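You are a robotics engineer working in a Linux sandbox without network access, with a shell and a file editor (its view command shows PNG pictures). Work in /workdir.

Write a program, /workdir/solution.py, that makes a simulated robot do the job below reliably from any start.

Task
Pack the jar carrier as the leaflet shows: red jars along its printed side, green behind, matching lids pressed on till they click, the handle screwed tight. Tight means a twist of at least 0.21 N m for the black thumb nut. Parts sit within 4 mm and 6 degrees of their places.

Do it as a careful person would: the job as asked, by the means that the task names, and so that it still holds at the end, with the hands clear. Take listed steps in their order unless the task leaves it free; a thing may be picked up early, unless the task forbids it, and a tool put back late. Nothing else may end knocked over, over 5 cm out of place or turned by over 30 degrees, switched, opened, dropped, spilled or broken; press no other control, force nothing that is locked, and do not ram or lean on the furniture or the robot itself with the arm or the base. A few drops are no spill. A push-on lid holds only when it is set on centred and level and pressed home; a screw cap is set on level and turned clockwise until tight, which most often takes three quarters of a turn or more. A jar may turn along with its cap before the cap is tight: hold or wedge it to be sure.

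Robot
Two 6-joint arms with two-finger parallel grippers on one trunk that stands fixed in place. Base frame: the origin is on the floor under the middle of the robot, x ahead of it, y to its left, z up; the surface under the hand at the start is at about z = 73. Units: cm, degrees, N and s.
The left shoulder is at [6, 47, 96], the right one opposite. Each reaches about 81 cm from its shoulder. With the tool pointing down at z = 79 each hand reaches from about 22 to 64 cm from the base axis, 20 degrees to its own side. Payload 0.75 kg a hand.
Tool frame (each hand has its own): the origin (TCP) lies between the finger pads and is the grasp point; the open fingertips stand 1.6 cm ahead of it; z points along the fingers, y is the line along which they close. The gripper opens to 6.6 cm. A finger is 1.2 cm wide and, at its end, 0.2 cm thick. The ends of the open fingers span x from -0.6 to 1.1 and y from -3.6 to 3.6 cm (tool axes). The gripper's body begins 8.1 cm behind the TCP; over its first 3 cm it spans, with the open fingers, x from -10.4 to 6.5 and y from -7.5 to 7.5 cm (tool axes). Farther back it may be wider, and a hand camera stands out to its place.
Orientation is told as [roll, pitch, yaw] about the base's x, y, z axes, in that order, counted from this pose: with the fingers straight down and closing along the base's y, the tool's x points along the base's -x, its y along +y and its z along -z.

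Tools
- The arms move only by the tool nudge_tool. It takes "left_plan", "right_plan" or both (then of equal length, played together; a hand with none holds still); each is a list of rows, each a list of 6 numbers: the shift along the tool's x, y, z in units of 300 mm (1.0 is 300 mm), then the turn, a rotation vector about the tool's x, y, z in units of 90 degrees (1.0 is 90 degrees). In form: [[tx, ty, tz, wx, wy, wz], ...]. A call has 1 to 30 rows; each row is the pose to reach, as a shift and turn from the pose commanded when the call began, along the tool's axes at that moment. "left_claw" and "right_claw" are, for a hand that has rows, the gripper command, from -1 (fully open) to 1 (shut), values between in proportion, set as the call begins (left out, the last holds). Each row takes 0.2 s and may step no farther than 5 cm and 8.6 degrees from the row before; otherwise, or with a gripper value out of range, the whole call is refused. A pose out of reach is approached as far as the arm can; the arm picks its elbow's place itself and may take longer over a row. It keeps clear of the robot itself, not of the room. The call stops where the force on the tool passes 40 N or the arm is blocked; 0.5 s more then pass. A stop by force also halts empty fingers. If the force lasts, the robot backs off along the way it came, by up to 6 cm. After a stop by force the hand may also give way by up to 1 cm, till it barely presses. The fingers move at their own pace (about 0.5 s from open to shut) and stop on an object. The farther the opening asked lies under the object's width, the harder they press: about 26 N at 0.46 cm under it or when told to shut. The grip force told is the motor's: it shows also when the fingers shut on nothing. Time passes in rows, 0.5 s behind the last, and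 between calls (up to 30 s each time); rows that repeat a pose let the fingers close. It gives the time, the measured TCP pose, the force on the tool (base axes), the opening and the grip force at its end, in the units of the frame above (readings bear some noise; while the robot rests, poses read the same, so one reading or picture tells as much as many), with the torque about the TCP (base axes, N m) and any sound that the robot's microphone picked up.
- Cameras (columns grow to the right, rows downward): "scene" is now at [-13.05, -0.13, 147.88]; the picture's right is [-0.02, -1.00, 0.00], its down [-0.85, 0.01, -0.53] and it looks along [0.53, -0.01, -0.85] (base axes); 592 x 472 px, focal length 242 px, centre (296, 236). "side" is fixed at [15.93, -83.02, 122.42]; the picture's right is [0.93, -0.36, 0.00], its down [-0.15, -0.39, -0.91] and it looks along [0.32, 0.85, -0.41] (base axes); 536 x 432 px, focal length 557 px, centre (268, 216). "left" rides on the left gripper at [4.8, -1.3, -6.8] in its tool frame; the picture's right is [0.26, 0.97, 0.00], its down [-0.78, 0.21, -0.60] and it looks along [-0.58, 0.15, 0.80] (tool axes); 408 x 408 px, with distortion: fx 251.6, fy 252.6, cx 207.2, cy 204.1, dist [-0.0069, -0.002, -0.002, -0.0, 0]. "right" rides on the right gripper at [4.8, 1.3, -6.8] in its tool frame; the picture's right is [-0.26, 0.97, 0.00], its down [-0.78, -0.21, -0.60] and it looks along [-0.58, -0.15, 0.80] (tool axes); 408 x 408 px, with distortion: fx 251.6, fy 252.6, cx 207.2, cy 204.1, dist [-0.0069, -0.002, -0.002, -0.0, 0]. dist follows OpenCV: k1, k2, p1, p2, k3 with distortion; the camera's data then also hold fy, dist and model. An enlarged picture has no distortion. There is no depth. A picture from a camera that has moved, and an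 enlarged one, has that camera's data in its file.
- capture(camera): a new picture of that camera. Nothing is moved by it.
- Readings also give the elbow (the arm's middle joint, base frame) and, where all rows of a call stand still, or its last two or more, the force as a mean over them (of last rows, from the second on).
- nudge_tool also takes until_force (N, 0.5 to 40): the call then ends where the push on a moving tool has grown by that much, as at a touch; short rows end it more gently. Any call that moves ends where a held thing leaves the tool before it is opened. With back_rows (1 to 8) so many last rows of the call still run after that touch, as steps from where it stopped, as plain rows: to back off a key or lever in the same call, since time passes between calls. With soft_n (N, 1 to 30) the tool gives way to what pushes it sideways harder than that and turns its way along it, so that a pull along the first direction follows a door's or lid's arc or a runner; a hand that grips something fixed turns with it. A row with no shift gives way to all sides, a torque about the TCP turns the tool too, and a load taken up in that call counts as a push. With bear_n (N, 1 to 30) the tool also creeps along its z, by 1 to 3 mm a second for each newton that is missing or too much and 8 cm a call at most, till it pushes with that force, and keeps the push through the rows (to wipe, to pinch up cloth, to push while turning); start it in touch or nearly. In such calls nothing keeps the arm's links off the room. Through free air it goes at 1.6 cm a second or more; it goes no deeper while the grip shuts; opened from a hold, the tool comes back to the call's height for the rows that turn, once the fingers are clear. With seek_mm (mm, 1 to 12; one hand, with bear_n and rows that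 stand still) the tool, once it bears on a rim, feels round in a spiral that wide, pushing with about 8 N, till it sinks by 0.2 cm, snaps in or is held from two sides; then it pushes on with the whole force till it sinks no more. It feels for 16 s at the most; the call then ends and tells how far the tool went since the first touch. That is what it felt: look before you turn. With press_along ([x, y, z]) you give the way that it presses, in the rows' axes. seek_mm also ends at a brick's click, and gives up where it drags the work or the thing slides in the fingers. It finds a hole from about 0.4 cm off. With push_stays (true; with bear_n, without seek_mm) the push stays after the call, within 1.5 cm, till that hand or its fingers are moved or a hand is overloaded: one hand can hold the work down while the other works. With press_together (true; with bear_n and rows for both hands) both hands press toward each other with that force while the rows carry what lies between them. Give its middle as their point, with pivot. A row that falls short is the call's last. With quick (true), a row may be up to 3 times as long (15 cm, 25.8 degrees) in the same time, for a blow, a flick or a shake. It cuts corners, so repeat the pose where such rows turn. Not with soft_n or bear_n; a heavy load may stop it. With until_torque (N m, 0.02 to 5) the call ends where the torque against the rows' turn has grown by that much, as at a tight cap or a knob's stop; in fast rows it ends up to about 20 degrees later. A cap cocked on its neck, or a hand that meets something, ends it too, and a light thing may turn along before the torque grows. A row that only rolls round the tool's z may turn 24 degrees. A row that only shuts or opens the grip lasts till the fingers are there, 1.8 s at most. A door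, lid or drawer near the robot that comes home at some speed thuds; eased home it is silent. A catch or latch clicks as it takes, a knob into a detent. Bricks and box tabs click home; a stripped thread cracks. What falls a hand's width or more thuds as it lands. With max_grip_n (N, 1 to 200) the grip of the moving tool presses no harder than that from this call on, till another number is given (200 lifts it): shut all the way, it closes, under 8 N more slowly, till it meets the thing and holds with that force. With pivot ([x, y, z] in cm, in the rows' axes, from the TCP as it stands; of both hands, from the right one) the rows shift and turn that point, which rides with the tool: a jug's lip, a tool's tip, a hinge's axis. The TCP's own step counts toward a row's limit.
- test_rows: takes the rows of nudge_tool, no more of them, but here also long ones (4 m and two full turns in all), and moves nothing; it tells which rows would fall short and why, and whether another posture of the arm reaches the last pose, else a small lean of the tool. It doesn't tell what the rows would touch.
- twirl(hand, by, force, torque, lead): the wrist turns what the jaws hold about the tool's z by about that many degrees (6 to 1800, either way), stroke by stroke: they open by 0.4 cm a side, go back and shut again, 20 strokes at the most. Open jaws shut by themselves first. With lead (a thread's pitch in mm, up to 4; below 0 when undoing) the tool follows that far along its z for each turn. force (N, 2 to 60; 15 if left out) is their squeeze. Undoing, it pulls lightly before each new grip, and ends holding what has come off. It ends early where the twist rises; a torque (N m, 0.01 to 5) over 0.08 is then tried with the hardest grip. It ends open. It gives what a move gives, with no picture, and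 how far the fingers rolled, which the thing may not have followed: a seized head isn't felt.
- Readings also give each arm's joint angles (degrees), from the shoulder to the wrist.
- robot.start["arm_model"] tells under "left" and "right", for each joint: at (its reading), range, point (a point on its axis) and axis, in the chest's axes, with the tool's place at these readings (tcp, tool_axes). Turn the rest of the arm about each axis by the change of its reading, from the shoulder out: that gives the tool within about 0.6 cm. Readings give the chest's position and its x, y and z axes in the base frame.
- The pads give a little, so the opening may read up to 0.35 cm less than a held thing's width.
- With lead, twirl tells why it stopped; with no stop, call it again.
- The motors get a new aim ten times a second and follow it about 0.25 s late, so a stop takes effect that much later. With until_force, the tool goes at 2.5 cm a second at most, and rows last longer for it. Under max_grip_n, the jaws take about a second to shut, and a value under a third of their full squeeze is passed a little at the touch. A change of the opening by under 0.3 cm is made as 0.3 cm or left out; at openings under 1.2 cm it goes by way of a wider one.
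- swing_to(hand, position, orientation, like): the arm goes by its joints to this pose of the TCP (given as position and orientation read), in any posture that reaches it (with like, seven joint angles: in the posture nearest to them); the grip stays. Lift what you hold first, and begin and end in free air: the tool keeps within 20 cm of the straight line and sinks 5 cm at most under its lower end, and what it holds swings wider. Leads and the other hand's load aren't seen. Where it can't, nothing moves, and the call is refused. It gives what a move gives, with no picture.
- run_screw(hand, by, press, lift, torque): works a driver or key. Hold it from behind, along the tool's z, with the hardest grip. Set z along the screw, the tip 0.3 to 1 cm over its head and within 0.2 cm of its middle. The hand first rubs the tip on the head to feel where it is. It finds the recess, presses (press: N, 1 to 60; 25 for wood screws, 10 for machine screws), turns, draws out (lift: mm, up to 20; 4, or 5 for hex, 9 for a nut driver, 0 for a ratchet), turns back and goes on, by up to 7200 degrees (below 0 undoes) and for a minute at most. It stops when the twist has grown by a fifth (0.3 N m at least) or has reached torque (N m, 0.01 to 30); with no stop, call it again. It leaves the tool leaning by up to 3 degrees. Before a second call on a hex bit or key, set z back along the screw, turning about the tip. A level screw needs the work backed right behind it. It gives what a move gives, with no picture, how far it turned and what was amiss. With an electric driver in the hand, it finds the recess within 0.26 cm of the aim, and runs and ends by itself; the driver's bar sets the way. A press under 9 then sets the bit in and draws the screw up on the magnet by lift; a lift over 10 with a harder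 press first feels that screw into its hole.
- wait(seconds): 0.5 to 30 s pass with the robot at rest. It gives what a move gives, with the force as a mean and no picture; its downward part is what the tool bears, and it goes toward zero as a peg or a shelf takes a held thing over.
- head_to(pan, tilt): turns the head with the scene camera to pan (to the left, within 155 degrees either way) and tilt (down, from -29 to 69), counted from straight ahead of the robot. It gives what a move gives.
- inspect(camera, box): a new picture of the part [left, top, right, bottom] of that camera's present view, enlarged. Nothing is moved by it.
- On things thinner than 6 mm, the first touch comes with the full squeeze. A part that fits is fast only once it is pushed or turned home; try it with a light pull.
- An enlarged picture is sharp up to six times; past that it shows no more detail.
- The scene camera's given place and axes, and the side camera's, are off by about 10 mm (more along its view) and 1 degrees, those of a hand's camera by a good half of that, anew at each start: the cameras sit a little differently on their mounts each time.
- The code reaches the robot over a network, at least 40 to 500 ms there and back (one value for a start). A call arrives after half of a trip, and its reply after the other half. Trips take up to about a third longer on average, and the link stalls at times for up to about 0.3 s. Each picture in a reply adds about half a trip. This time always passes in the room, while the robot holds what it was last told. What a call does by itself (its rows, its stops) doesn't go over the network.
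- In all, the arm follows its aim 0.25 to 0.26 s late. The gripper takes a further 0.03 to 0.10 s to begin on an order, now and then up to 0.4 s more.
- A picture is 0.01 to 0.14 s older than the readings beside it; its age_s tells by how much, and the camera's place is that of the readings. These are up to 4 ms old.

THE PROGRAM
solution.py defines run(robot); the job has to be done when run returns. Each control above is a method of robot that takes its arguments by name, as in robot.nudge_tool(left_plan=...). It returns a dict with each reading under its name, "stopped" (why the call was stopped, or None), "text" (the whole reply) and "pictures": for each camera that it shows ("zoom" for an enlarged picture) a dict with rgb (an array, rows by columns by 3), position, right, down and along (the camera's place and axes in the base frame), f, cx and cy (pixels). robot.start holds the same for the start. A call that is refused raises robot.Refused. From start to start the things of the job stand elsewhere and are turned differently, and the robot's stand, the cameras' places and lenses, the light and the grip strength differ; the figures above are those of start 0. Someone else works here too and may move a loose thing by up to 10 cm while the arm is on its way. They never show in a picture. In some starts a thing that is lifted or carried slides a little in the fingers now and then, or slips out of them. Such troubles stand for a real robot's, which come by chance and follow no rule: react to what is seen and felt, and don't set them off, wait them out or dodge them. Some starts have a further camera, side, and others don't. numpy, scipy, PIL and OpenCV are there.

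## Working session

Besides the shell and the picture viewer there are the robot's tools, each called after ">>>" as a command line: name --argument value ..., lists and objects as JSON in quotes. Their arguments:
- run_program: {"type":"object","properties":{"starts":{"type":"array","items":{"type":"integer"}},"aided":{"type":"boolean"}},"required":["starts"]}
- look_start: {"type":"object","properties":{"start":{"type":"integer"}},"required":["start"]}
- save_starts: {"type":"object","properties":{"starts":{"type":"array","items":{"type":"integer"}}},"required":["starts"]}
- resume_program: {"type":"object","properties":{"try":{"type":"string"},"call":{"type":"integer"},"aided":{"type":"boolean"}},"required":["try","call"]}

Start 0 reads:
time: 0.0
left_position: [31.44, 16.27, 103.1]
left_orientation: [0.8, 0.8, -0.1]
left_contact_force: [0.3, 0.6, 0.8]
left_wrist_torque: [-0.02, 0.01, -0.01]
left_gripper_width: 6.6
left_grasp_force: 0.0
left_joint angles: [50.3, 8.5, 0.0, 84.7, 0.2, 87.9, 50.2]
left_elbow: [12.6, 38.99, 124.81]
right_position: [37.14, -18.98, 98.27]
right_orientation: [-0.8, 0.9, 0.2]
right_contact_force: [0.1, -1.0, -0.2]
right_wrist_torque: [0.01, 0.04, 0.02]
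right_gripper_width: 6.6
right_grasp_force: 0.1
right_joint angles: [42.0, 13.6, 0.0, 87.0, 0.0, 80.6, 41.7]
right_elbow: [15.5, -38.4, 123.79]
chest position: [0.01, 0.01, 96.0]
chest axes: [[1.0, 0.0, 0.0], [0.0, 1.0, 0.0], [0.0, 0.0, 1.0]]
head pan, tilt: [-0.9, 58.2]
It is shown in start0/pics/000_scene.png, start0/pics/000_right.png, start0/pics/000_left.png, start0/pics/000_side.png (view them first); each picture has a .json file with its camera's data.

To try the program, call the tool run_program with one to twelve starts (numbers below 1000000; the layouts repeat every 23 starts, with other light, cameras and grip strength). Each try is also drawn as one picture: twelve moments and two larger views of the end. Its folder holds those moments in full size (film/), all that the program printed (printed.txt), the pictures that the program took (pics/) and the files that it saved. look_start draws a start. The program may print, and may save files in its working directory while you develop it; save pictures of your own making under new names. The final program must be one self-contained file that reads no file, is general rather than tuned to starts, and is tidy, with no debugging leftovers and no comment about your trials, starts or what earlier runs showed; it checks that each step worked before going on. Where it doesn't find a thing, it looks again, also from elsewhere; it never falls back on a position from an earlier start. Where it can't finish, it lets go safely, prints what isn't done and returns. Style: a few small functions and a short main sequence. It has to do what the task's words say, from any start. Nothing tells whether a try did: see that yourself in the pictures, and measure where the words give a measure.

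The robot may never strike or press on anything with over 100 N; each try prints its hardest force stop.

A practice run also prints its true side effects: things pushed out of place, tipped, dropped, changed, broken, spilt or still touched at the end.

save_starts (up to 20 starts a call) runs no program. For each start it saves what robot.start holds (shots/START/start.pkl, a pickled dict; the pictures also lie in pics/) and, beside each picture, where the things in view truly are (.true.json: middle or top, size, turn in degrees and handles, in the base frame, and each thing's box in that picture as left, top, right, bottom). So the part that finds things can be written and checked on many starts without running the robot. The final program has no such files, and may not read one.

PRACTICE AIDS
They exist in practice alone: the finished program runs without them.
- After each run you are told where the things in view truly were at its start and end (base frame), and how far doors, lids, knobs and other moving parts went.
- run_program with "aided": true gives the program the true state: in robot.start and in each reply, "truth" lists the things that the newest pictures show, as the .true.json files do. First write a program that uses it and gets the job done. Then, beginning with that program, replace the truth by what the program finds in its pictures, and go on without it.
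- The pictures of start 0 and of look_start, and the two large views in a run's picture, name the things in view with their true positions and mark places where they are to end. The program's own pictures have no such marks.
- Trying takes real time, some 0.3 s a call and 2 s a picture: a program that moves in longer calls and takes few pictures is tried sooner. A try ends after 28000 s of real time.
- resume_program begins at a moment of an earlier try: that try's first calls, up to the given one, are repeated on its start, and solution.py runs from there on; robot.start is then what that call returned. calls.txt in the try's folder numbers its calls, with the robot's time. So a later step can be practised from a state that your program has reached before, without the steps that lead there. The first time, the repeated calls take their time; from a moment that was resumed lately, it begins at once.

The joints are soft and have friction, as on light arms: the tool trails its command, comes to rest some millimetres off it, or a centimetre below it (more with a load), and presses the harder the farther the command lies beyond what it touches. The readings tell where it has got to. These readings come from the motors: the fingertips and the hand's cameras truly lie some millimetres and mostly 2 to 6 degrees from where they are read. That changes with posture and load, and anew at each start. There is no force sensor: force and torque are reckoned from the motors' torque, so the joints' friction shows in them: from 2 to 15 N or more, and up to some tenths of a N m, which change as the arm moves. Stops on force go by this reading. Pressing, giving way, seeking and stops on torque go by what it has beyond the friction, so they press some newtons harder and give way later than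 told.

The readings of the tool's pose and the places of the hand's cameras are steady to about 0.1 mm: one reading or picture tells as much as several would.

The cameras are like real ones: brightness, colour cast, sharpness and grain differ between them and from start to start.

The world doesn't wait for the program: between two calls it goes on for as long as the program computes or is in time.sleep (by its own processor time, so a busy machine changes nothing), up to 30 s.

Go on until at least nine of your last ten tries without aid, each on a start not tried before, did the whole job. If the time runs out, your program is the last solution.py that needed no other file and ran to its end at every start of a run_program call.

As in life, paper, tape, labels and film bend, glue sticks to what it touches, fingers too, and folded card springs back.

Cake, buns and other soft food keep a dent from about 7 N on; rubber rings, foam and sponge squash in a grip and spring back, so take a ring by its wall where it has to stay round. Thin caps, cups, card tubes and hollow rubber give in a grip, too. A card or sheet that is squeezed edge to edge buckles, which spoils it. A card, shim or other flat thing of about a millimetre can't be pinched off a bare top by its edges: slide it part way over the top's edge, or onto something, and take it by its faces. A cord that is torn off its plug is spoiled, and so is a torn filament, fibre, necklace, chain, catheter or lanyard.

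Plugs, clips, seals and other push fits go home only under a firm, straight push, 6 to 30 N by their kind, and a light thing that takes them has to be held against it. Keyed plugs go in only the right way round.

```bash
cd /workdir; ls -laR . | head -50; cat start0/pics/*.json; nproc; free -g; python3 -c "import numpy, scipy, cv2, PIL; print(numpy.__version__, scipy.__version__, cv2.__version__, PIL.__version__)"; python3 --version
```

```text
.:
total 16
drwxr-xr-x  4 agent agent 4096 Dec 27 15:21 .
drwxr-xr-x 22 root  root  4096 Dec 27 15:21 ..
drwxr-xr-x  2 agent agent 4096 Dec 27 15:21 pics
drwxr-xr-x  3 agent agent 4096 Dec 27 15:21 start0

./pics:
total 8
drwxr-xr-x 2 agent agent 4096 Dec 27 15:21 .
drwxr-xr-x 4 agent agent 4096 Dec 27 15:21 ..

./start0:
total 12
drwxr-xr-x 3 agent agent 4096 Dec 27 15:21 .
drwxr-xr-x 4 agent agent 4096 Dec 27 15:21 ..
drwxr-xr-x 2 agent agent 4096 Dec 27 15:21 pics

./start0/pics:
total 1280
drwxr-xr-x 2 agent agent   4096 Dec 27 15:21 .
drwxr-xr-x 3 agent agent   4096 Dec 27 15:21 ..
-rw-r--r-- 1 agent agent    271 Jan  1  1970 000_left.json
-rw-r--r-- 1 agent agent 279220 Jan  1  1970 000_left.png
-rw-r--r-- 1 agent agent    275 Jan  1  1970 000_right.json
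-rw-r--r-- 1 agent agent 228826 Jan  1  1970 000_right.png
-rw-r--r-- 1 agent agent    197 Jan  1  1970 000_scene.json
-rw-r--r-- 1 agent agent 406274 Jan  1  1970 000_scene.png
-rw-r--r-- 1 agent agent    197 Jan  1  1970 000_side.json
-rw-r--r-- 1 agent agent 360869 Jan  1  1970 000_side.png
{"position": [26.73, 14.96, 109.86], "right": [-0.2551, 0.9667, 0.0163], "down": [0.7838, 0.1969, 0.589], "along": [0.5662, 0.1631, -0.8079], "f": 251.6, "cx": 207.2, "cy": 204.1, "fy": 252.6, "dist": [-0.0069, -0.002, -0.002, -0.0, 0], "model": "radial", "age_s": 0.043}{"position": [32.52, -17.61, 105.15], "right": [0.2514, 0.9677, -0.0175], "down": [0.7852, -0.1934, 0.5882], "along": [0.5658, -0.1617, -0.8085], "f": 251.6, "cx": 207.2, "cy": 204.1, "fy": 252.6, "dist": [-0.0069, -0.002, -0.002, -0.0, 0], "model": "radial", "age_s": 0.053}{"position": [-13.05, -0.13, 147.88], "right": [-0.0161, -0.9999, 0.0], "down": [-0.8502, 0.0137, -0.5263], "along": [0.5263, -0.0085, -0.8503], "f": 242.0, "cx": 296.0, "cy": 236.0, "age_s": 0.05}{"position": [15.93, -83.02, 122.42], "right": [0.9342, -0.3569, 0.0], "down": [-0.1479, -0.3871, -0.9101], "along": [0.3248, 0.8502, -0.4144], "f": 556.8, "cx": 268.0, "cy": 216.0, "age_s": 0.114}2
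               total        used        free      shared  buff/cache   available
Mem:               3           0           3           0           0           3
Swap:              0           0           0
2.3.5 1.16.1 4.12.0 12.3.0
Python 3.13.15
```

View /workdir/start0/pics/000_scene.png

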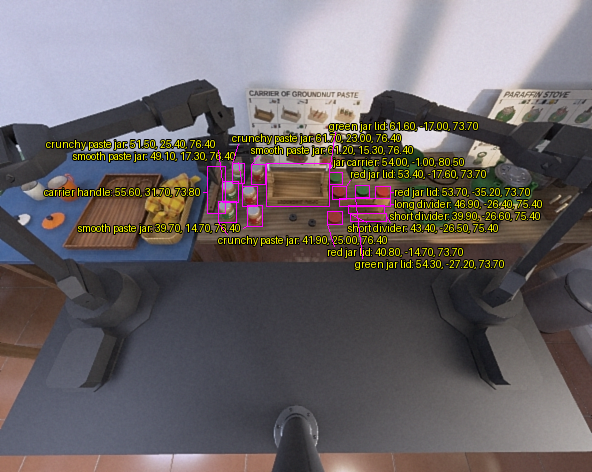

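View /workdir/start0/pics/000_right.png

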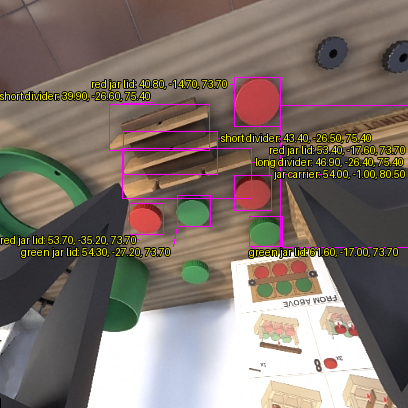

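View /workdir/start0/pics/000_left.png

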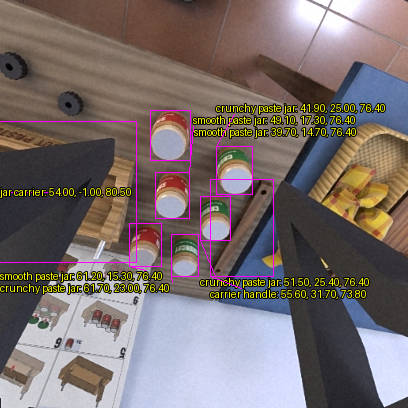

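View /workdir/start0/pics/000_side.png

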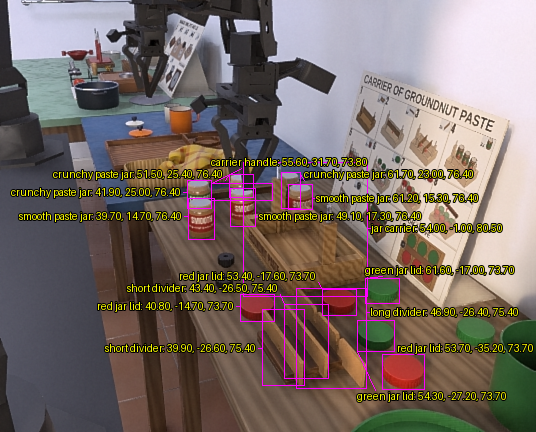

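>>> save_starts --starts '[0,1,2,3,4,5,6,7,8,9,10,11,12,13,14,15,16,17,18,19]'

```text
shots/0: start.pkl, pics/000_scene.true.json, pics/000_right.true.json, pics/000_left.true.json, pics/000_side.true.json
shots/1: start.pkl, pics/000_scene.true.json, pics/000_right.true.json, pics/000_left.true.json, pics/000_side.true.json
shots/2: start.pkl, pics/000_scene.true.json, pics/000_right.true.json, pics/000_left.true.json, pics/000_side.true.json
shots/3: start.pkl, pics/000_scene.true.json, pics/000_right.true.json, pics/000_left.true.json, pics/000_side.true.json
shots/4: start.pkl, pics/000_scene.true.json, pics/000_right.true.json, pics/000_left.true.json, pics/000_side.true.json
shots/5: start.pkl, pics/000_scene.true.json, pics/000_right.true.json, pics/000_left.true.json, pics/000_side.true.json
shots/6: start.pkl, pics/000_scene.true.json, pics/000_right.true.json, pics/000_left.true.json, pics/000_side.true.json
shots/7: start.pkl, pics/000_scene.true.json, pics/000_right.true.json, pics/000_left.true.json, pics/000_side.true.json
shots/8: start.pkl, pics/000_scene.true.json, pics/000_right.true.json, pics/000_left.true.json, pics/000_side.true.json
shots/9: start.pkl, pics/000_scene.true.json, pics/000_right.true.json, pics/000_left.true.json, pics/000_side.true.json
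shots/10: start.pkl, pics/000_scene.true.json, pics/000_right.true.json, pics/000_left.true.json, pics/000_side.true.json
shots/11: start.pkl, pics/000_scene.true.json, pics/000_right.true.json, pics/000_left.true.json, pics/000_side.true.json
shots/12: start.pkl, pics/000_scene.true.json, pics/000_right.true.json, pics/000_left.true.json, pics/000_side.true.json
shots/13: start.pkl, pics/000_scene.true.json, pics/000_right.true.json, pics/000_left.true.json, pics/000_side.true.json
shots/14: start.pkl, pics/000_scene.true.json, pics/000_right.true.json, pics/000_left.true.json, pics/000_side.true.json
shots/15: start.pkl, pics/000_scene.true.json, pics/000_right.true.json, pics/000_left.true.json, pics/000_side.true.json
shots/16: start.pkl, pics/000_scene.true.json, pics/000_right.true.json, pics/000_left.true.json, pics/000_side.true.json
shots/17: start.pkl, pics/000_scene.true.json, pics/000_right.true.json, pics/000_left.true.json, pics/000_side.true.json
shots/18: start.pkl, pics/000_scene.true.json, pics/000_right.true.json, pics/000_left.true.json, pics/000_side.true.json
shots/19: start.pkl, pics/000_scene.true.json, pics/000_right.true.json, pics/000_left.true.json, pics/000_side.true.json
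```

```bash
cd /workdir; ls; ls shots | head -30; ls -la shots/0 shots/0/* | head -40
```

```text
pics
shots
start0
0
1
10
11
12
13
14
15
16
17
18
19
2
3
4
5
6
7
8
9
-rw-r--r-- 1 agent agent 2537042 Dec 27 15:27 shots/0/start.pkl

shots/0:
total 2492
drwxr-xr-x  3 agent agent    4096 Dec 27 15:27 .
drwxr-xr-x 22 agent agent    4096 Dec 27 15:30 ..
drwxr-xr-x  2 agent agent    4096 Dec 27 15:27 pics
-rw-r--r--  1 agent agent 2537042 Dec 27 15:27 start.pkl

shots/0/pics:
total 1284
drwxr-xr-x 2 agent agent   4096 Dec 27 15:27 .
drwxr-xr-x 3 agent agent   4096 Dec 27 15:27 ..
-rw-r--r-- 1 agent agent    271 Jan  1  1970 000_left.json
-rw-r--r-- 1 agent agent 281586 Jan  1  1970 000_left.png
-rw-r--r-- 1 agent agent   2444 Jan  1  1970 000_left.true.json
-rw-r--r-- 1 agent agent    275 Jan  1  1970 000_right.json
-rw-r--r-- 1 agent agent 225348 Jan  1  1970 000_right.png
-rw-r--r-- 1 agent agent   2473 Jan  1  1970 000_right.true.json
-rw-r--r-- 1 agent agent    197 Jan  1  1970 000_scene.json
-rw-r--r-- 1 agent agent 409313 Jan  1  1970 000_scene.png
-rw-r--r-- 1 agent agent   2677 Jan  1  1970 000_scene.true.json
-rw-r--r-- 1 agent agent    197 Jan  1  1970 000_side.json
-rw-r--r-- 1 agent agent 350958 Jan  1  1970 000_side.png
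-rw-r--r-- 1 agent agent   2677 Jan  1  1970 000_side.true.json
```

```bash
cd /workdir; python3 -c "
import pickle, json
s=pickle.load(open('shots/0/start.pkl','rb'))
for k,v in s.items():
    if k=='pictures':
        for c,p in v.items(): print(c,{a:(b.shape if hasattr(b,'shape') and b.ndim==3 else b) for a,b in p.items()})
    else: print(k,':',v)
for t in json.load(open('shots/0/pics/000_scene.true.json')): print(t)
"; cat shots/0/pics/000_scene.true.json | head -c 600
```

```text
stopped : None
text : time: 0.0
left_position: [31.44, 16.27, 103.1]
left_orientation: [0.8, 0.8, -0.1]
left_contact_force: [0.3, 0.6, 0.8]
left_wrist_torque: [-0.02, 0.01, -0.01]
left_gripper_width: 6.6
left_grasp_force: 0.0
left_joint angles: [50.3, 8.5, 0.0, 84.7, 0.2, 87.9, 50.2]
left_elbow: [12.6, 38.99, 124.81]
right_position: [37.14, -18.98, 98.27]
right_orientation: [-0.8, 0.9, 0.2]
right_contact_force: [0.1, -1.0, -0.2]
right_wrist_torque: [0.01, 0.04, 0.02]
right_gripper_width: 6.6
right_grasp_force: 0.1
right_joint angles: [42.0, 13.6, 0.0, 87.0, 0.0, 80.6, 41.7]
right_elbow: [15.5, -38.4, 123.79]
chest position: [0.01, 0.01, 96.0]
chest axes: [[1.0, 0.0, 0.0], [0.0, 1.0, 0.0], [0.0, 0.0, 1.0]]
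head pan, tilt: [-0.9, 58.2]
time : 0.0
left_position : [31.44, 16.27, 103.1]
left_orientation : [0.8, 0.8, -0.1]
left_contact_force : [0.3, 0.6, 0.8]
left_wrist_torque : [-0.02, 0.01, -0.01]
left_gripper_width : 6.6
left_grasp_force : 0.0
left_joint angles : [50.3, 8.5, 0.0, 84.7, 0.2, 87.9, 50.2]
left_elbow : [12.6, 38.99, 124.81]
right_position : [37.14, -18.98, 98.27]
right_orientation : [-0.8, 0.9, 0.2]
right_contact_force : [0.1, -1.0, -0.2]
right_wrist_torque : [0.01, 0.04, 0.02]
right_gripper_width : 6.6
right_grasp_force : 0.1
right_joint angles : [42.0, 13.6, 0.0, 87.0, 0.0, 80.6, 41.7]
right_elbow : [15.5, -38.4, 123.79]
chest position : [0.01, 0.01, 96.0]
chest axes : [[1.0, 0.0, 0.0], [0.0, 1.0, 0.0], [0.0, 0.0, 1.0]]
head pan, tilt : [-0.9, 58.2]
scene {'position': array([-1.3050e+01, -1.3000e-01,  1.4788e+02]), 'right': array([-0.0161, -0.9999,  0.    ]), 'down': array([-0.8502,  0.0137, -0.5263]), 'along': array([ 0.5263, -0.0085, -0.8503]), 'f': 242.0, 'cx': 296.0, 'cy': 236.0, 'age_s': 0.05, 'rgb': (472, 592, 3)}
right {'position': array([ 32.52, -17.61, 105.15]), 'right': array([ 0.2514,  0.9677, -0.0175]), 'down': array([ 0.7852, -0.1934,  0.5882]), 'along': array([ 0.5658, -0.1617, -0.8085]), 'f': 251.6, 'cx': 207.2, 'cy': 204.1, 'fy': 252.6, 'dist': array([-0.0069, -0.002 , -0.002 , -0.    ,  0.    ]), 'model': 'radial', 'age_s': 0.053, 'rgb': (408, 408, 3)}
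left {'position': array([ 26.73,  14.96, 109.86]), 'right': array([-0.2551,  0.9667,  0.0163]), 'down': array([0.7838, 0.1969, 0.589 ]), 'along': array([ 0.5662,  0.1631, -0.8079]), 'f': 251.6, 'cx': 207.2, 'cy': 204.1, 'fy': 252.6, 'dist': array([-0.0069, -0.002 , -0.002 , -0.    ,  0.    ]), 'model': 'radial', 'age_s': 0.043, 'rgb': (408, 408, 3)}
side {'position': array([ 15.93, -83.02, 122.42]), 'right': array([ 0.9342, -0.3569,  0.    ]), 'down': array([-0.1479, -0.3871, -0.9101]), 'along': array([ 0.3248,  0.8502, -0.4144]), 'f': 556.8, 'cx': 268.0, 'cy': 216.0, 'age_s': 0.114, 'rgb': (432, 536, 3)}
arm_model : {'left': {'at': [50.31, 8.54, 0.0, 84.74, 0.16, 87.89, 50.17], 'range': [[-175.0, 175.0], [-104.0, 70.0], [0.0, 0.0], [2.0, 178.0], [-175.0, 175.0], [-105.0, 126.0], [-175.0, 175.0]], 'point': [[6.0, 47.0, -4.8], [6.0, 47.0, 0.0], [6.0, 47.0, 0.0], [12.61, 39.04, 28.78], [25.36, 23.68, 27.64], [31.73, 15.99, 27.07], [31.58, 16.14, 16.59]], 'axis': [[0.0, 0.0, -1.0], [0.7695, 0.6387, 0.0], [0.0, 0.0, 0.0], [0.7695, 0.6387, 0.0], [-0.6376, 0.7682, 0.0572], [0.7694, 0.6388, -0.0027], [0.0151, -0.0139, 0.9998]], 'slides': [False, False, False, False, False, False, False], 'tcp': [31.44, 16.27, 7.1], 'tool_axes': [[-0.9999, 0.0014, 0.0143], [0.0016, 0.9999, 0.0139], [-0.0143, 0.0139, -0.9998]]}, 'right': {'at': [41.98, 13.55, 0.0, 87.04, 0.03, 80.65, 41.71], 'range': [[-175.0, 175.0], [-104.0, 70.0], [0.0, 0.0], [2.0, 178.0], [-175.0, 175.0], [-105.0, 126.0], [-175.0, 175.0]], 'point': [[6.0, -47.0, -4.81], [6.0, -47.0, 0.0], [6.0, -47.0, 0.0], [15.53, -38.43, 27.77], [30.15, -25.28, 24.09], [37.45, -18.7, 22.25], [37.28, -18.85, 11.78]], 'axis': [[0.0, 0.0, 1.0], [-0.6688, 0.7434, 0.0], [0.0, 0.0, 0.0], [-0.6688, 0.7434, 0.0], [0.7307, 0.6574, -0.1839], [-0.6688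, 0.7435, 0.0006], [-0.0165, -0.014, -0.9998]], 'slides': [False, False, False, False, False, False, False], 'tcp': [37.13, -18.98, 2.28], 'tool_axes': [[-0.9999, -0.0037, 0.0157], [-0.0039, 0.9999, -0.014], [-0.0157, -0.014, -0.9998]]}}
time_s
things
{"time_s": 0.0, "things": [{"name": "jar carrier", "centre": [54.0, -1.0, 80.5], "size": [22.9, 14.3, 15.0], "yaw": -90.0, "tilt": 0, "foot_top_z": [73.0, 88.0], "box": [266, 163, 329, 206]}, {"name": "long divider", "centre": [46.9, -26.4, 75.4], "size": [19.1, 0.5, 3.6], "yaw": -88.0, "tilt": 0, "foot_top_z": [73.6, 77.2], "box": [339, 198, 390, 206]}, {"name": "short divider", "centre": [39.9, -26.6, 75.4], "size": [12.5, 0.5, 3.6], "yaw": -88.0, "tilt": 0, "foot_top_z": [73.6, 77.2], "box": [350, 213, 386, 221]}, {"name": "short divider", "centre": [43.4, -26.5, 75.4], "size": [12.5, 0.5, 
```

```bash
cd /workdir; python3 -c "
import pickle, json
for t in json.load(open('shots/0/pics/000_scene.true.json'))['things']: print(t)
print()
import glob
for i in range(20):
    d={}
    for f in glob.glob(f'shots/{i}/pics/*.true.json'):
        for t in json.load(open(f))['things']:
            d[(t['name'],tuple(t['centre']))]=t
    print(i, [f.split('_')[-1][:-10] for f in glob.glob(f'shots/{i}/pics/*.true.json')])
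    for k in sorted(d): print('   ',k, d[k]['size'], d[k].get('yaw'))
" | head -150
```

```text
{'name': 'jar carrier', 'centre': [54.0, -1.0, 80.5], 'size': [22.9, 14.3, 15.0], 'yaw': -90.0, 'tilt': 0, 'foot_top_z': [73.0, 88.0], 'box': [266, 163, 329, 206]}
{'name': 'long divider', 'centre': [46.9, -26.4, 75.4], 'size': [19.1, 0.5, 3.6], 'yaw': -88.0, 'tilt': 0, 'foot_top_z': [73.6, 77.2], 'box': [339, 198, 390, 206]}
{'name': 'short divider', 'centre': [39.9, -26.6, 75.4], 'size': [12.5, 0.5, 3.6], 'yaw': -88.0, 'tilt': 0, 'foot_top_z': [73.6, 77.2], 'box': [350, 213, 386, 221]}
{'name': 'short divider', 'centre': [43.4, -26.5, 75.4], 'size': [12.5, 0.5, 3.6], 'yaw': -88.0, 'tilt': 0, 'foot_top_z': [73.6, 77.2], 'box': [348, 205, 384, 213]}
{'name': 'smooth paste jar', 'centre': [39.7, 14.7, 76.4], 'size': [5.0, 5.0, 6.8], 'yaw': 81.0, 'tilt': 0, 'foot_top_z': [73.0, 79.8], 'box': [247, 205, 262, 226]}
{'name': 'smooth paste jar', 'centre': [49.1, 17.3, 76.4], 'size': [5.0, 5.0, 6.8], 'yaw': -91.0, 'tilt': 0, 'foot_top_z': [73.0, 79.8], 'box': [242, 186, 257, 206]}
{'name': 'smooth paste jar', 'centre': [61.2, 15.3, 76.4], 'size': [5.0, 5.0, 6.8], 'yaw': -95.0, 'tilt': 0, 'foot_top_z': [73.0, 79.8], 'box': [251, 164, 265, 184]}
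{'name': 'crunchy paste jar', 'centre': [41.9, 25.0, 76.4], 'size': [5.0, 5.0, 6.8], 'yaw': -94.0, 'tilt': 0, 'foot_top_z': [73.0, 79.8], 'box': [218, 201, 236, 222]}
{'name': 'crunchy paste jar', 'centre': [51.5, 25.4, 76.4], 'size': [5.0, 5.0, 6.8], 'yaw': -117.0, 'tilt': 0, 'foot_top_z': [73.0, 79.8], 'box': [222, 181, 238, 202]}
{'name': 'crunchy paste jar', 'centre': [61.7, 23.0, 76.4], 'size': [5.0, 5.0, 6.8], 'yaw': 5.0, 'tilt': 0, 'foot_top_z': [73.0, 79.8], 'box': [232, 163, 244, 183]}
{'name': 'carrier handle', 'centre': [55.6, 31.7, 73.8], 'size': [24.0, 2.2, 1.6], 'yaw': -1.0, 'tilt': 0, 'foot_top_z': [73.0, 74.6], 'box': [207, 166, 225, 213]}
{'name': 'red jar lid', 'centre': [53.4, -17.6, 73.7], 'size': [5.2, 5.2, 1.5], 'yaw': -77.0, 'tilt': 0, 'foot_top_z': [73.0, 74.5], 'box': [332, 186, 346, 199]}
{'name': 'red jar lid', 'centre': [40.8, -14.7, 73.7], 'size': [5.2, 5.2, 1.5], 'yaw': -100.0, 'tilt': 0, 'foot_top_z': [73.0, 74.5], 'box': [327, 211, 342, 224]}
{'name': 'red jar lid', 'centre': [53.7, -35.2, 73.7], 'size': [5.2, 5.2, 1.5], 'yaw': -87.0, 'tilt': 0, 'foot_top_z': [73.0, 74.5], 'box': [375, 186, 390, 198]}
{'name': 'green jar lid', 'centre': [61.6, -17.0, 73.7], 'size': [5.2, 5.2, 1.5], 'yaw': -95.0, 'tilt': 0, 'foot_top_z': [73.0, 74.5], 'box': [329, 172, 342, 184]}
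{'name': 'green jar lid', 'centre': [54.3, -27.2, 73.7], 'size': [5.2, 5.2, 1.5], 'yaw': -90.0, 'tilt': 0, 'foot_top_z': [73.0, 74.5], 'box': [355, 185, 369, 197]}

0 ['side', 'scene', 'right', 'left']
    ('carrier handle', (55.6, 31.7, 73.8)) [24.0, 2.2, 1.6] -1.0
    ('crunchy paste jar', (41.9, 25.0, 76.4)) [5.0, 5.0, 6.8] -94.0
    ('crunchy paste jar', (51.5, 25.4, 76.4)) [5.0, 5.0, 6.8] -117.0
    ('crunchy paste jar', (61.7, 23.0, 76.4)) [5.0, 5.0, 6.8] 5.0
    ('green jar lid', (54.3, -27.2, 73.7)) [5.2, 5.2, 1.5] -90.0
    ('green jar lid', (61.6, -17.0, 73.7)) [5.2, 5.2, 1.5] -95.0
    ('jar carrier', (54.0, -1.0, 80.5)) [22.9, 14.3, 15.0] -90.0
    ('long divider', (46.9, -26.4, 75.4)) [19.1, 0.5, 3.6] -88.0
    ('red jar lid', (40.8, -14.7, 73.7)) [5.2, 5.2, 1.5] -100.0
    ('red jar lid', (53.4, -17.6, 73.7)) [5.2, 5.2, 1.5] -77.0
    ('red jar lid', (53.7, -35.2, 73.7)) [5.2, 5.2, 1.5] -87.0
    ('short divider', (39.9, -26.6, 75.4)) [12.5, 0.5, 3.6] -88.0
    ('short divider', (43.4, -26.5, 75.4)) [12.5, 0.5, 3.6] -88.0
    ('smooth paste jar', (39.7, 14.7, 76.4)) [5.0, 5.0, 6.8] 81.0
    ('smooth paste jar', (49.1, 17.3, 76.4)) [5.0, 5.0, 6.8] -91.0
    ('smooth paste jar', (61.2, 15.3, 76.4)) [5.0, 5.0, 6.8] -95.0
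1 ['side', 'scene', 'right', 'left']
    ('carrier handle', (51.0, 34.9, 73.8)) [24.0, 2.2, 1.6] 2.0
    ('crunchy paste jar', (41.7, 27.9, 76.4)) [5.0, 5.0, 6.8] -123.0
    ('crunchy paste jar', (51.0, 28.9, 76.4)) [5.0, 5.0, 6.8] -82.0
    ('crunchy paste jar', (69.2, 30.1, 76.4)) [5.0, 5.0, 6.8] -73.0
    ('green jar lid', (63.0, -13.2, 73.7)) [5.2, 5.2, 1.5] 24.0
    ('green jar lid', (65.8, -22.4, 73.7)) [5.2, 5.2, 1.5] -100.0
    ('jar carrier', (57.3, 3.9, 80.5)) [22.9, 14.3, 15.0] -91.0
    ('long divider', (42.0, -23.2, 75.4)) [19.1, 0.5, 3.6] -86.0
    ('red jar lid', (49.5, -20.3, 73.7)) [5.2, 5.2, 1.5] -87.0
    ('red jar lid', (52.2, -13.1, 73.7)) [5.2, 5.2, 1.5] -83.0
    ('red jar lid', (53.8, -27.6, 73.7)) [5.2, 5.2, 1.5] -89.0
    ('short divider', (35.0, -23.7, 75.4)) [12.5, 0.5, 3.6] -86.0
    ('short divider', (38.5, -23.4, 75.4)) [12.5, 0.5, 3.6] -86.0
    ('smooth paste jar', (41.4, 16.2, 76.4)) [5.0, 5.0, 6.8] -115.0
    ('smooth paste jar', (52.3, 20.3, 76.4)) [5.0, 5.0, 6.8] -95.0
    ('smooth paste jar', (63.6, 20.7, 76.4)) [5.0, 5.0, 6.8] -98.0
2 ['side', 'scene', 'right', 'left']
    ('carrier handle', (53.0, 31.5, 73.8)) [24.0, 2.2, 1.6] 0.0
    ('crunchy paste jar', (37.5, 19.5, 76.4)) [5.0, 5.0, 6.8] -106.0
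    ('crunchy paste jar', (52.8, 25.8, 76.4)) [5.0, 5.0, 6.8] -104.0
    ('crunchy paste jar', (60.6, 25.5, 76.4)) [5.0, 5.0, 6.8] -80.0
    ('green jar lid', (60.8, -17.9, 73.7)) [5.2, 5.2, 1.5] -132.0
    ('green jar lid', (63.0, -27.1, 73.7)) [5.2, 5.2, 1.5] -96.0
    ('jar carrier', (55.3, -0.1, 80.5)) [22.9, 14.3, 15.0] -96.0
    ('long divider', (43.5, -28.8, 75.4)) [19.1, 0.5, 3.6] -92.0
    ('red jar lid', (48.8, -18.2, 73.7)) [5.2, 5.2, 1.5] -92.0
    ('red jar lid', (53.0, -26.2, 73.7)) [5.2, 5.2, 1.5] -98.0
    ('red jar lid', (53.8, -34.6, 73.7)) [5.2, 5.2, 1.5] -65.0
    ('short divider', (36.5, -28.6, 75.4)) [12.5, 0.5, 3.6] -92.0
    ('short divider', (40.0, -28.7, 75.4)) [12.5, 0.5, 3.6] -92.0
    ('smooth paste jar', (36.3, 8.9, 76.4)) [5.0, 5.0, 6.8] -93.0
    ('smooth paste jar', (47.5, 17.3, 76.4)) [5.0, 5.0, 6.8] -96.0
    ('smooth paste jar', (63.5, 17.0, 76.4)) [5.0, 5.0, 6.8] -101.0
3 ['side', 'scene', 'right', 'left']
    ('carrier handle', (48.0, 25.2, 73.8)) [24.0, 2.2, 1.6] 0.0
    ('crunchy paste jar', (45.9, 19.4, 76.4)) [5.0, 5.0, 6.8] -95.0
    ('crunchy paste jar', (59.2, 11.0, 76.4)) [5.0, 5.0, 6.8] -58.0
    ('crunchy paste jar', (70.5, 19.0, 76.4)) [5.0, 5.0, 6.8] -98.0
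    ('green jar lid', (58.1, -31.2, 73.7)) [5.2, 5.2, 1.5] -97.0
    ('green jar lid', (62.5, -23.3, 73.7)) [5.2, 5.2, 1.5] -90.0
    ('jar carrier', (56.4, -6.3, 80.5)) [22.9, 14.3, 15.0] -93.0
    ('long divider', (43.7, -33.0, 75.4)) [19.1, 0.5, 3.6] -85.0
    ('red jar lid', (50.7, -31.6, 73.7)) [5.2, 5.2, 1.5] -93.0
    ('red jar lid', (53.5, -39.1, 73.7)) [5.2, 5.2, 1.5] -88.0
    ('red jar lid', (55.1, -22.9, 73.7)) [5.2, 5.2, 1.5] -76.0
    ('short divider', (36.8, -33.6, 75.4)) [12.5, 0.5, 3.6] -85.0
    ('short divider', (40.3, -33.3, 75.4)) [12.5, 0.5, 3.6] -85.0
    ('smooth paste jar', (40.4, 11.9, 76.4)) [5.0, 5.0, 6.8] -96.0
    ('smooth paste jar', (41.1, 2.2, 76.4)) [5.0, 5.0, 6.8] 90.0
    ('smooth paste jar', (50.0, 10.5, 76.4)) [5.0, 5.0, 6.8] -105.0
4 ['side', 'scene', 'right', 'left']
    ('carrier handle', (50.6, 31.7, 73.8)) [24.0, 2.2, 1.6] 0.0
    ('crunchy paste jar', (44.8, 20.0, 76.4)) [5.0, 5.0, 6.8] -86.0
    ('crunchy paste jar', (53.0, 23.1, 76.4)) [5.0, 5.0, 6.8] 61.0
    ('crunchy paste jar', (67.4, 25.9, 76.4)) [5.0, 5.0, 6.8] -80.0
    ('green jar lid', (63.7, -27.5, 73.7)) [5.2, 5.2, 1.5] 110.0
    ('green jar lid', (64.2, -13.9, 73.7)) [5.2, 5.2, 1.5] -94.0
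    ('jar carrier', (49.9, -0.6, 80.5)) [22.9, 14.3, 15.0] -84.0
    ('long divider', (44.1, -27.9, 75.4)) [19.1, 0.5, 3.6] -72.0
    ('red jar lid', (53.4, -35.9, 73.7)) [5.2, 5.2, 1.5] -94.0
    ('red jar lid', (53.6, -18.2, 73.7)) [5.2, 5.2, 1.5] -64.0
    ('red jar lid', (55.6, -27.7, 73.7)) [5.2, 5.2, 1.5] -86.0
    ('short divider', (37.4, -30.1, 75.4)) [12.5, 0.5, 3.6] -72.0
    ('short divider', (40.7, -29.0, 75.4)) [12.5, 0.5, 3.6] -72.0
    ('smooth paste jar', (36.1, 10.0, 76.4)) [5.0, 5.0, 6.8] -98.0
    ('smooth paste jar', (60.7, 17.0, 76.4)) [5.0, 5.0, 6.8] 175.0
    ('smooth paste jar', (63.5, 4.5, 76.4)) [5.0, 5.0, 6.8] -114.0
5 ['side', 'scene', 'right', 'left']
    ('carrier handle', (58.0, 41.5, 73.8)) [24.0, 2.2, 1.6] 0.0
    ('crunchy paste jar', (47.0, 33.8, 76.4)) [5.0, 5.0, 6.8] -104.0
    ('crunchy paste jar', (55.1, 35.6, 76.4)) [5.0, 5.0, 6.8] 96.0
    ('crunchy paste jar', (74.8, 31.3, 76.4)) [5.0, 5.0, 6.8] 113.0
    ('green jar lid', (65.6, -18.3, 73.7)) [5.2, 5.2, 1.5] -1.0
    ('green jar lid', (66.2, -10.3, 73.7)) [5.2, 5.2, 1.5] -112.0
    ('jar carrier', (59.0, 9.0, 80.5)) [22.9, 14.3, 15.0] -90.0
    ('long divider', (48.2, -18.2, 75.4)) [19.1, 0.5, 3.6] -88.0
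    ('red jar lid', (55.1, -16.1, 73.7)) [5.2, 5.2, 1.5] 148.0
    ('red jar lid', (56.7, -7.3, 73.7)) [5.2, 5.2, 1.5] -87.0
    ('red jar lid', (58.5, -26.1, 73.7)) [5.2, 5.2, 1.5] -104.0
    ('short divider', (41.2, -18.5, 75.4)) [12.5, 0.5, 3.6] -88.0
    ('short divider', (44.7, -18.4, 75.4)) [12.5, 0.5, 3.6] -88.0
    ('smooth paste jar', (45.3, 25.4, 76.4)) [5.0, 5.0, 6.8] 27.0
    ('smooth paste jar', (54.7, 26.5, 76.4)) [5.0, 5.0, 6.8] -105.0
    ('smooth paste jar', (65.2, 26.9, 76.4)) [5.0, 5.0, 6.8] -89.0
6 ['side', 'scene', 'right', 'left']
    ('carrier handle', (53.0, 31.5, 73.8)) [24.0, 2.2, 1.6] 0.0
    ('crunchy paste jar', (38.5, 21.7, 76.4)) [5.0, 5.0, 6.8] -99.0
    ('crunchy paste jar', (49.0, 24.6, 76.4)) [5.0, 5.0, 6.8] -83.0
    ('crunchy paste jar', (59.8, 25.6, 76.4)) [5.0, 5.0, 6.8] -98.0
    ('green jar lid', (62.5, -18.3, 73.7)) [5.2, 5.2, 1.5] -90.0
    ('green jar lid', (71.5, -27.7, 73.7)) [5.2, 5.2, 1.5] -86.0
    ('jar carrier', (53.5, -1.7, 80.5)) [22.9, 14.3, 15.0] -97.0
    ('long divider', (47.1, -30.3, 75.4)) [19.1, 0.5, 3.6] -78.0
    ('red jar lid', (54.0, -26.6, 73.7)) [5.2, 5.2, 1.5] -90.0
    ('red jar lid', (54.6, -19.5, 73.7)) [5.2, 5.2, 1.5] -96.0
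    ('red jar lid', (54.9, -35.4, 73.7)) [5.2, 5.2, 1.5] -90.0
    ('short divider', (40.3, -31.7, 75.4)) [12.5, 0.5, 3.6] -78.0
    ('short divider', (43.7, -31.0, 75.4)) [12.5, 0.5, 3.6] -78.0
    ('smooth paste jar', (38.5, 10.8, 76.4)) [5.0, 5.0, 6.8] -59.0
    ('smooth paste jar', (49.1, 17.4, 76.4)) [5.0, 5.0, 6.8] -87.0
    ('smooth paste jar', (60.5, 15.3, 76.4)) [5.0, 5.0, 6.8] -71.0
7 ['side', 'scene', 'right', 'left']
    ('carrier handle', (53.0, 31.5, 73.8)) [24.0, 2.2, 1.6] 0.0
    ('crunchy paste jar', (37.0, 23.1, 76.4)) [5.0, 5.0, 6.8] -78.0
    ('crunchy paste jar', (47.9, 25.6, 76.4)) [5.0, 5.0, 6.8] -75.0
    ('crunchy paste jar', (57.5, 25.3, 76.4)) [5.0, 5.0, 6.8] -118.0
    ('green jar lid', (62.5, -18.3, 73.7)) [5.2, 5.2, 1.5] -90.0
    ('green jar lid', (69.7, -28.7, 73.7)) [5.2, 5.2, 1.5] -98.0
    ('jar carrier', (57.1, -2.3, 80.5)) [22.9, 14.3, 15.0] -88.0
    ('long divider', (45.4, -25.5, 75.4)) [19.1, 0.5, 3.6] -64.0
    ('red jar lid', (54.0, -26.6, 73.7)) [5.2, 5.2, 1.5] -90.0
    ('red jar lid', (54.0, -18.3, 73.7)) [5.2, 5.2, 1.5] -90.0
    ('red jar lid', (54.2, -36.6, 73.7)) [5.2, 5.2, 1.5] -88.0
    ('short divider', (39.1, -28.7, 75.4)) [12.5, 0.5, 3.6] -64.0
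    ('short divider', (42.2, -27.1, 75.4)) [12.5, 0.5, 3.6] -64.0Exception ignored on flushing sys.stdout:
BrokenPipeError: [Errno 32] Broken pipe
```

```bash
cd /workdir; python3 -c "
from PIL import Image
ims=[Image.open(f'shots/{i}/pics/000_scene.png').crop((150,70,450,270)).resize((600,400),Image.LANCZOS) for i in range(20)]
for k in range(0,20,6):
    W=Image.new('RGB',(1800,800))
    for j,im in enumerate(ims[k:k+6]): W.paste(im,((j%3)*600,(j//3)*400))
    W.save(f'/tmp/m{k}.png')
Image.open('shots/0/pics/000_side.png').resize((1608,1296),Image.LANCZOS).save('/tmp/side.png')
"
```

```text
(no output)
```

View /tmp/side.png

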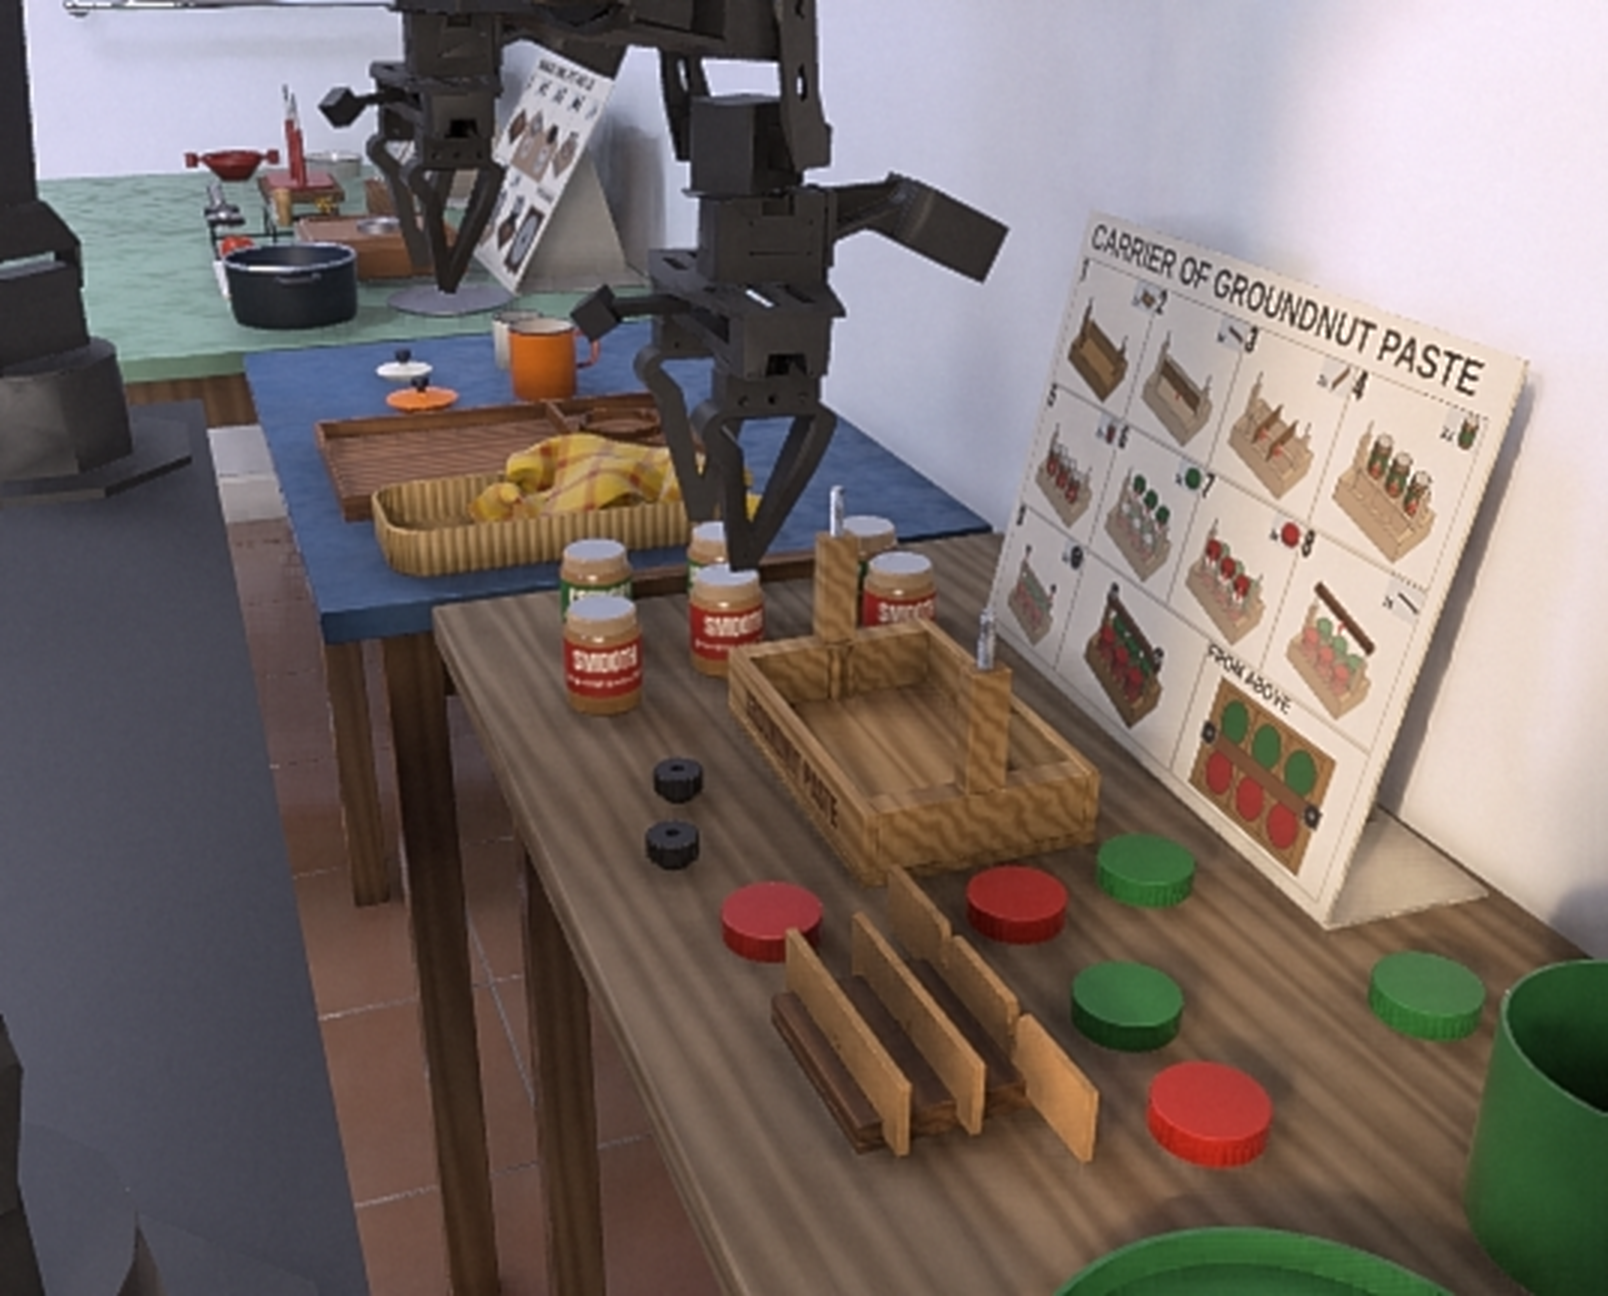

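View /tmp/m0.png

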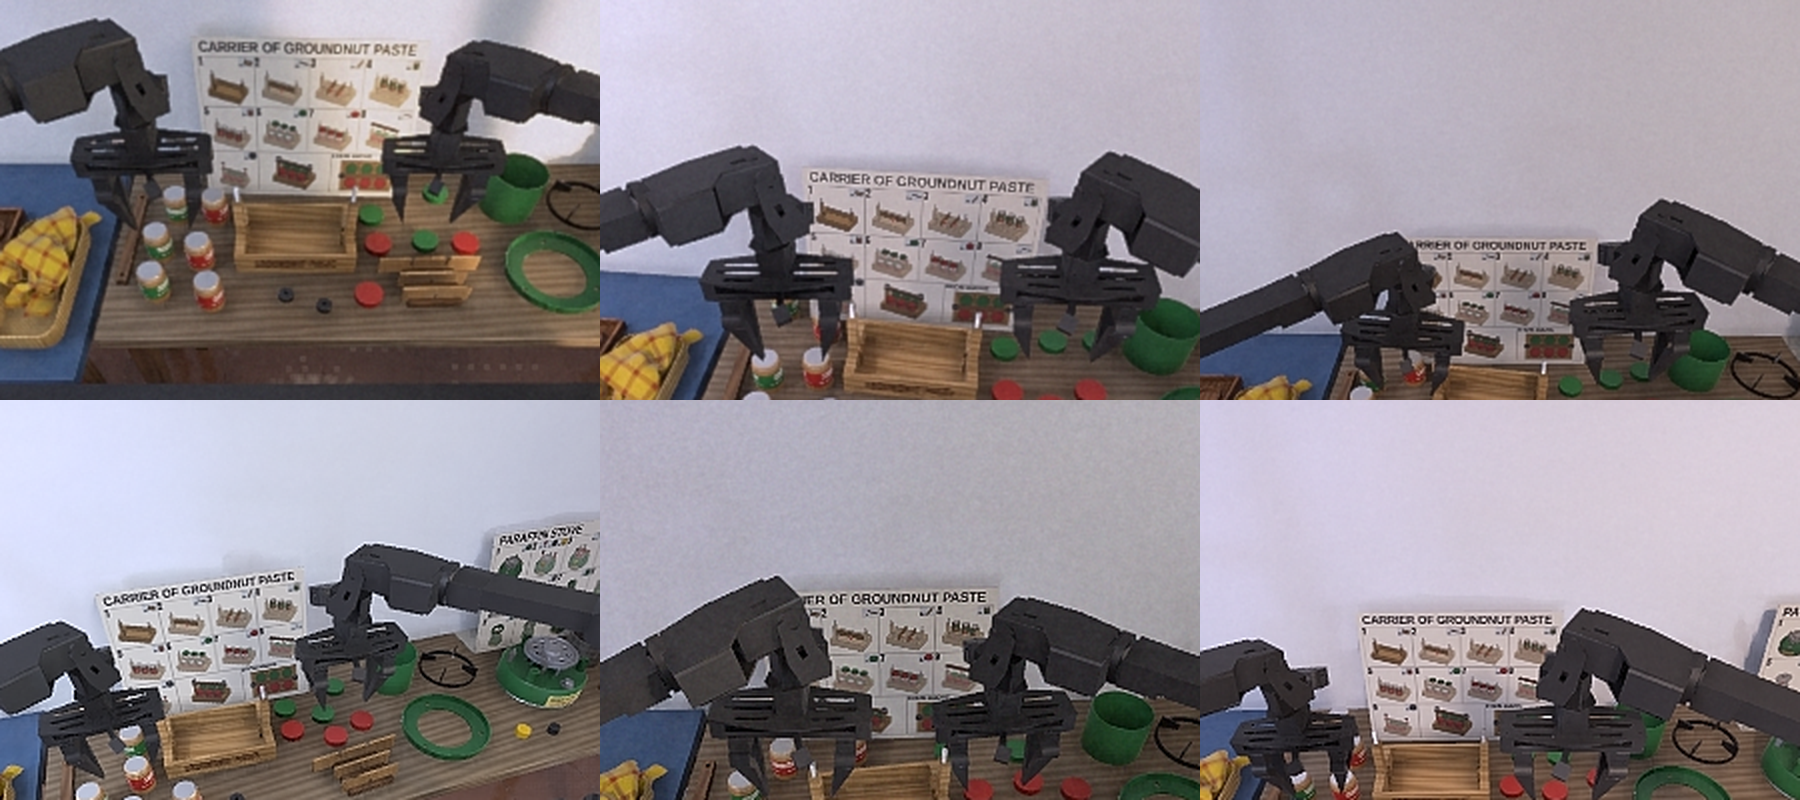

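```bash
cd /workdir; mkdir -p dev; cat > solution.py <<'EOF'
import numpy as np, pickle
from scipy.spatial.transform import Rotation as Rot
def run(robot):
    print([m for m in dir(robot) if not m.startswith('_')])
    print(robot.start.get('truth'))
    r=robot.inspect(camera='side', box=[320,60,520,320]); print(r['text']); print({k:v for k,v in r['pictures']['zoom'].items() if k!='rgb'}, r['pictures']['zoom']['rgb'].shape)
    r=robot.inspect(camera='side', box=[230,150,380,300])
    r=robot.inspect(camera='side', box=[245,280,380,400])
    r=robot.inspect(camera='side', box=[200,240,260,300])
    r=robot.nudge_tool(left_plan=[[0,0.12*i,-0.05*i,0,0,0] for i in range(1,5)], right_plan=[[0,-0.12*i,-0.05*i,0,0,0] for i in range(1,5)])
    print(r['text']); print(r.keys(), r['pictures'].keys())
    r=robot.inspect(camera='scene', box=[240,85,370,175]);print({k:v for k,v in r['pictures']['zoom'].items() if k!='rgb'}, r['pictures']['zoom']['rgb'].shape)
    r=robot.inspect(camera='scene', box=[200,150,400,240])
    r=robot.inspect(camera='scene', box=[255,150,340,235])
    r=robot.capture(camera='left'); print(r['text']); print(r.keys())
    r=robot.inspect(camera='left', box=[0,0,408,408]);print({k:v for k,v in r['pictures']['zoom'].items() if k!='rgb'}, r['pictures']['zoom']['rgb'].shape)
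    print(r.get('truth'))
    r=robot.wait(seconds=0.5); print(r['text'])
EOF
```

```text
(no output)
```

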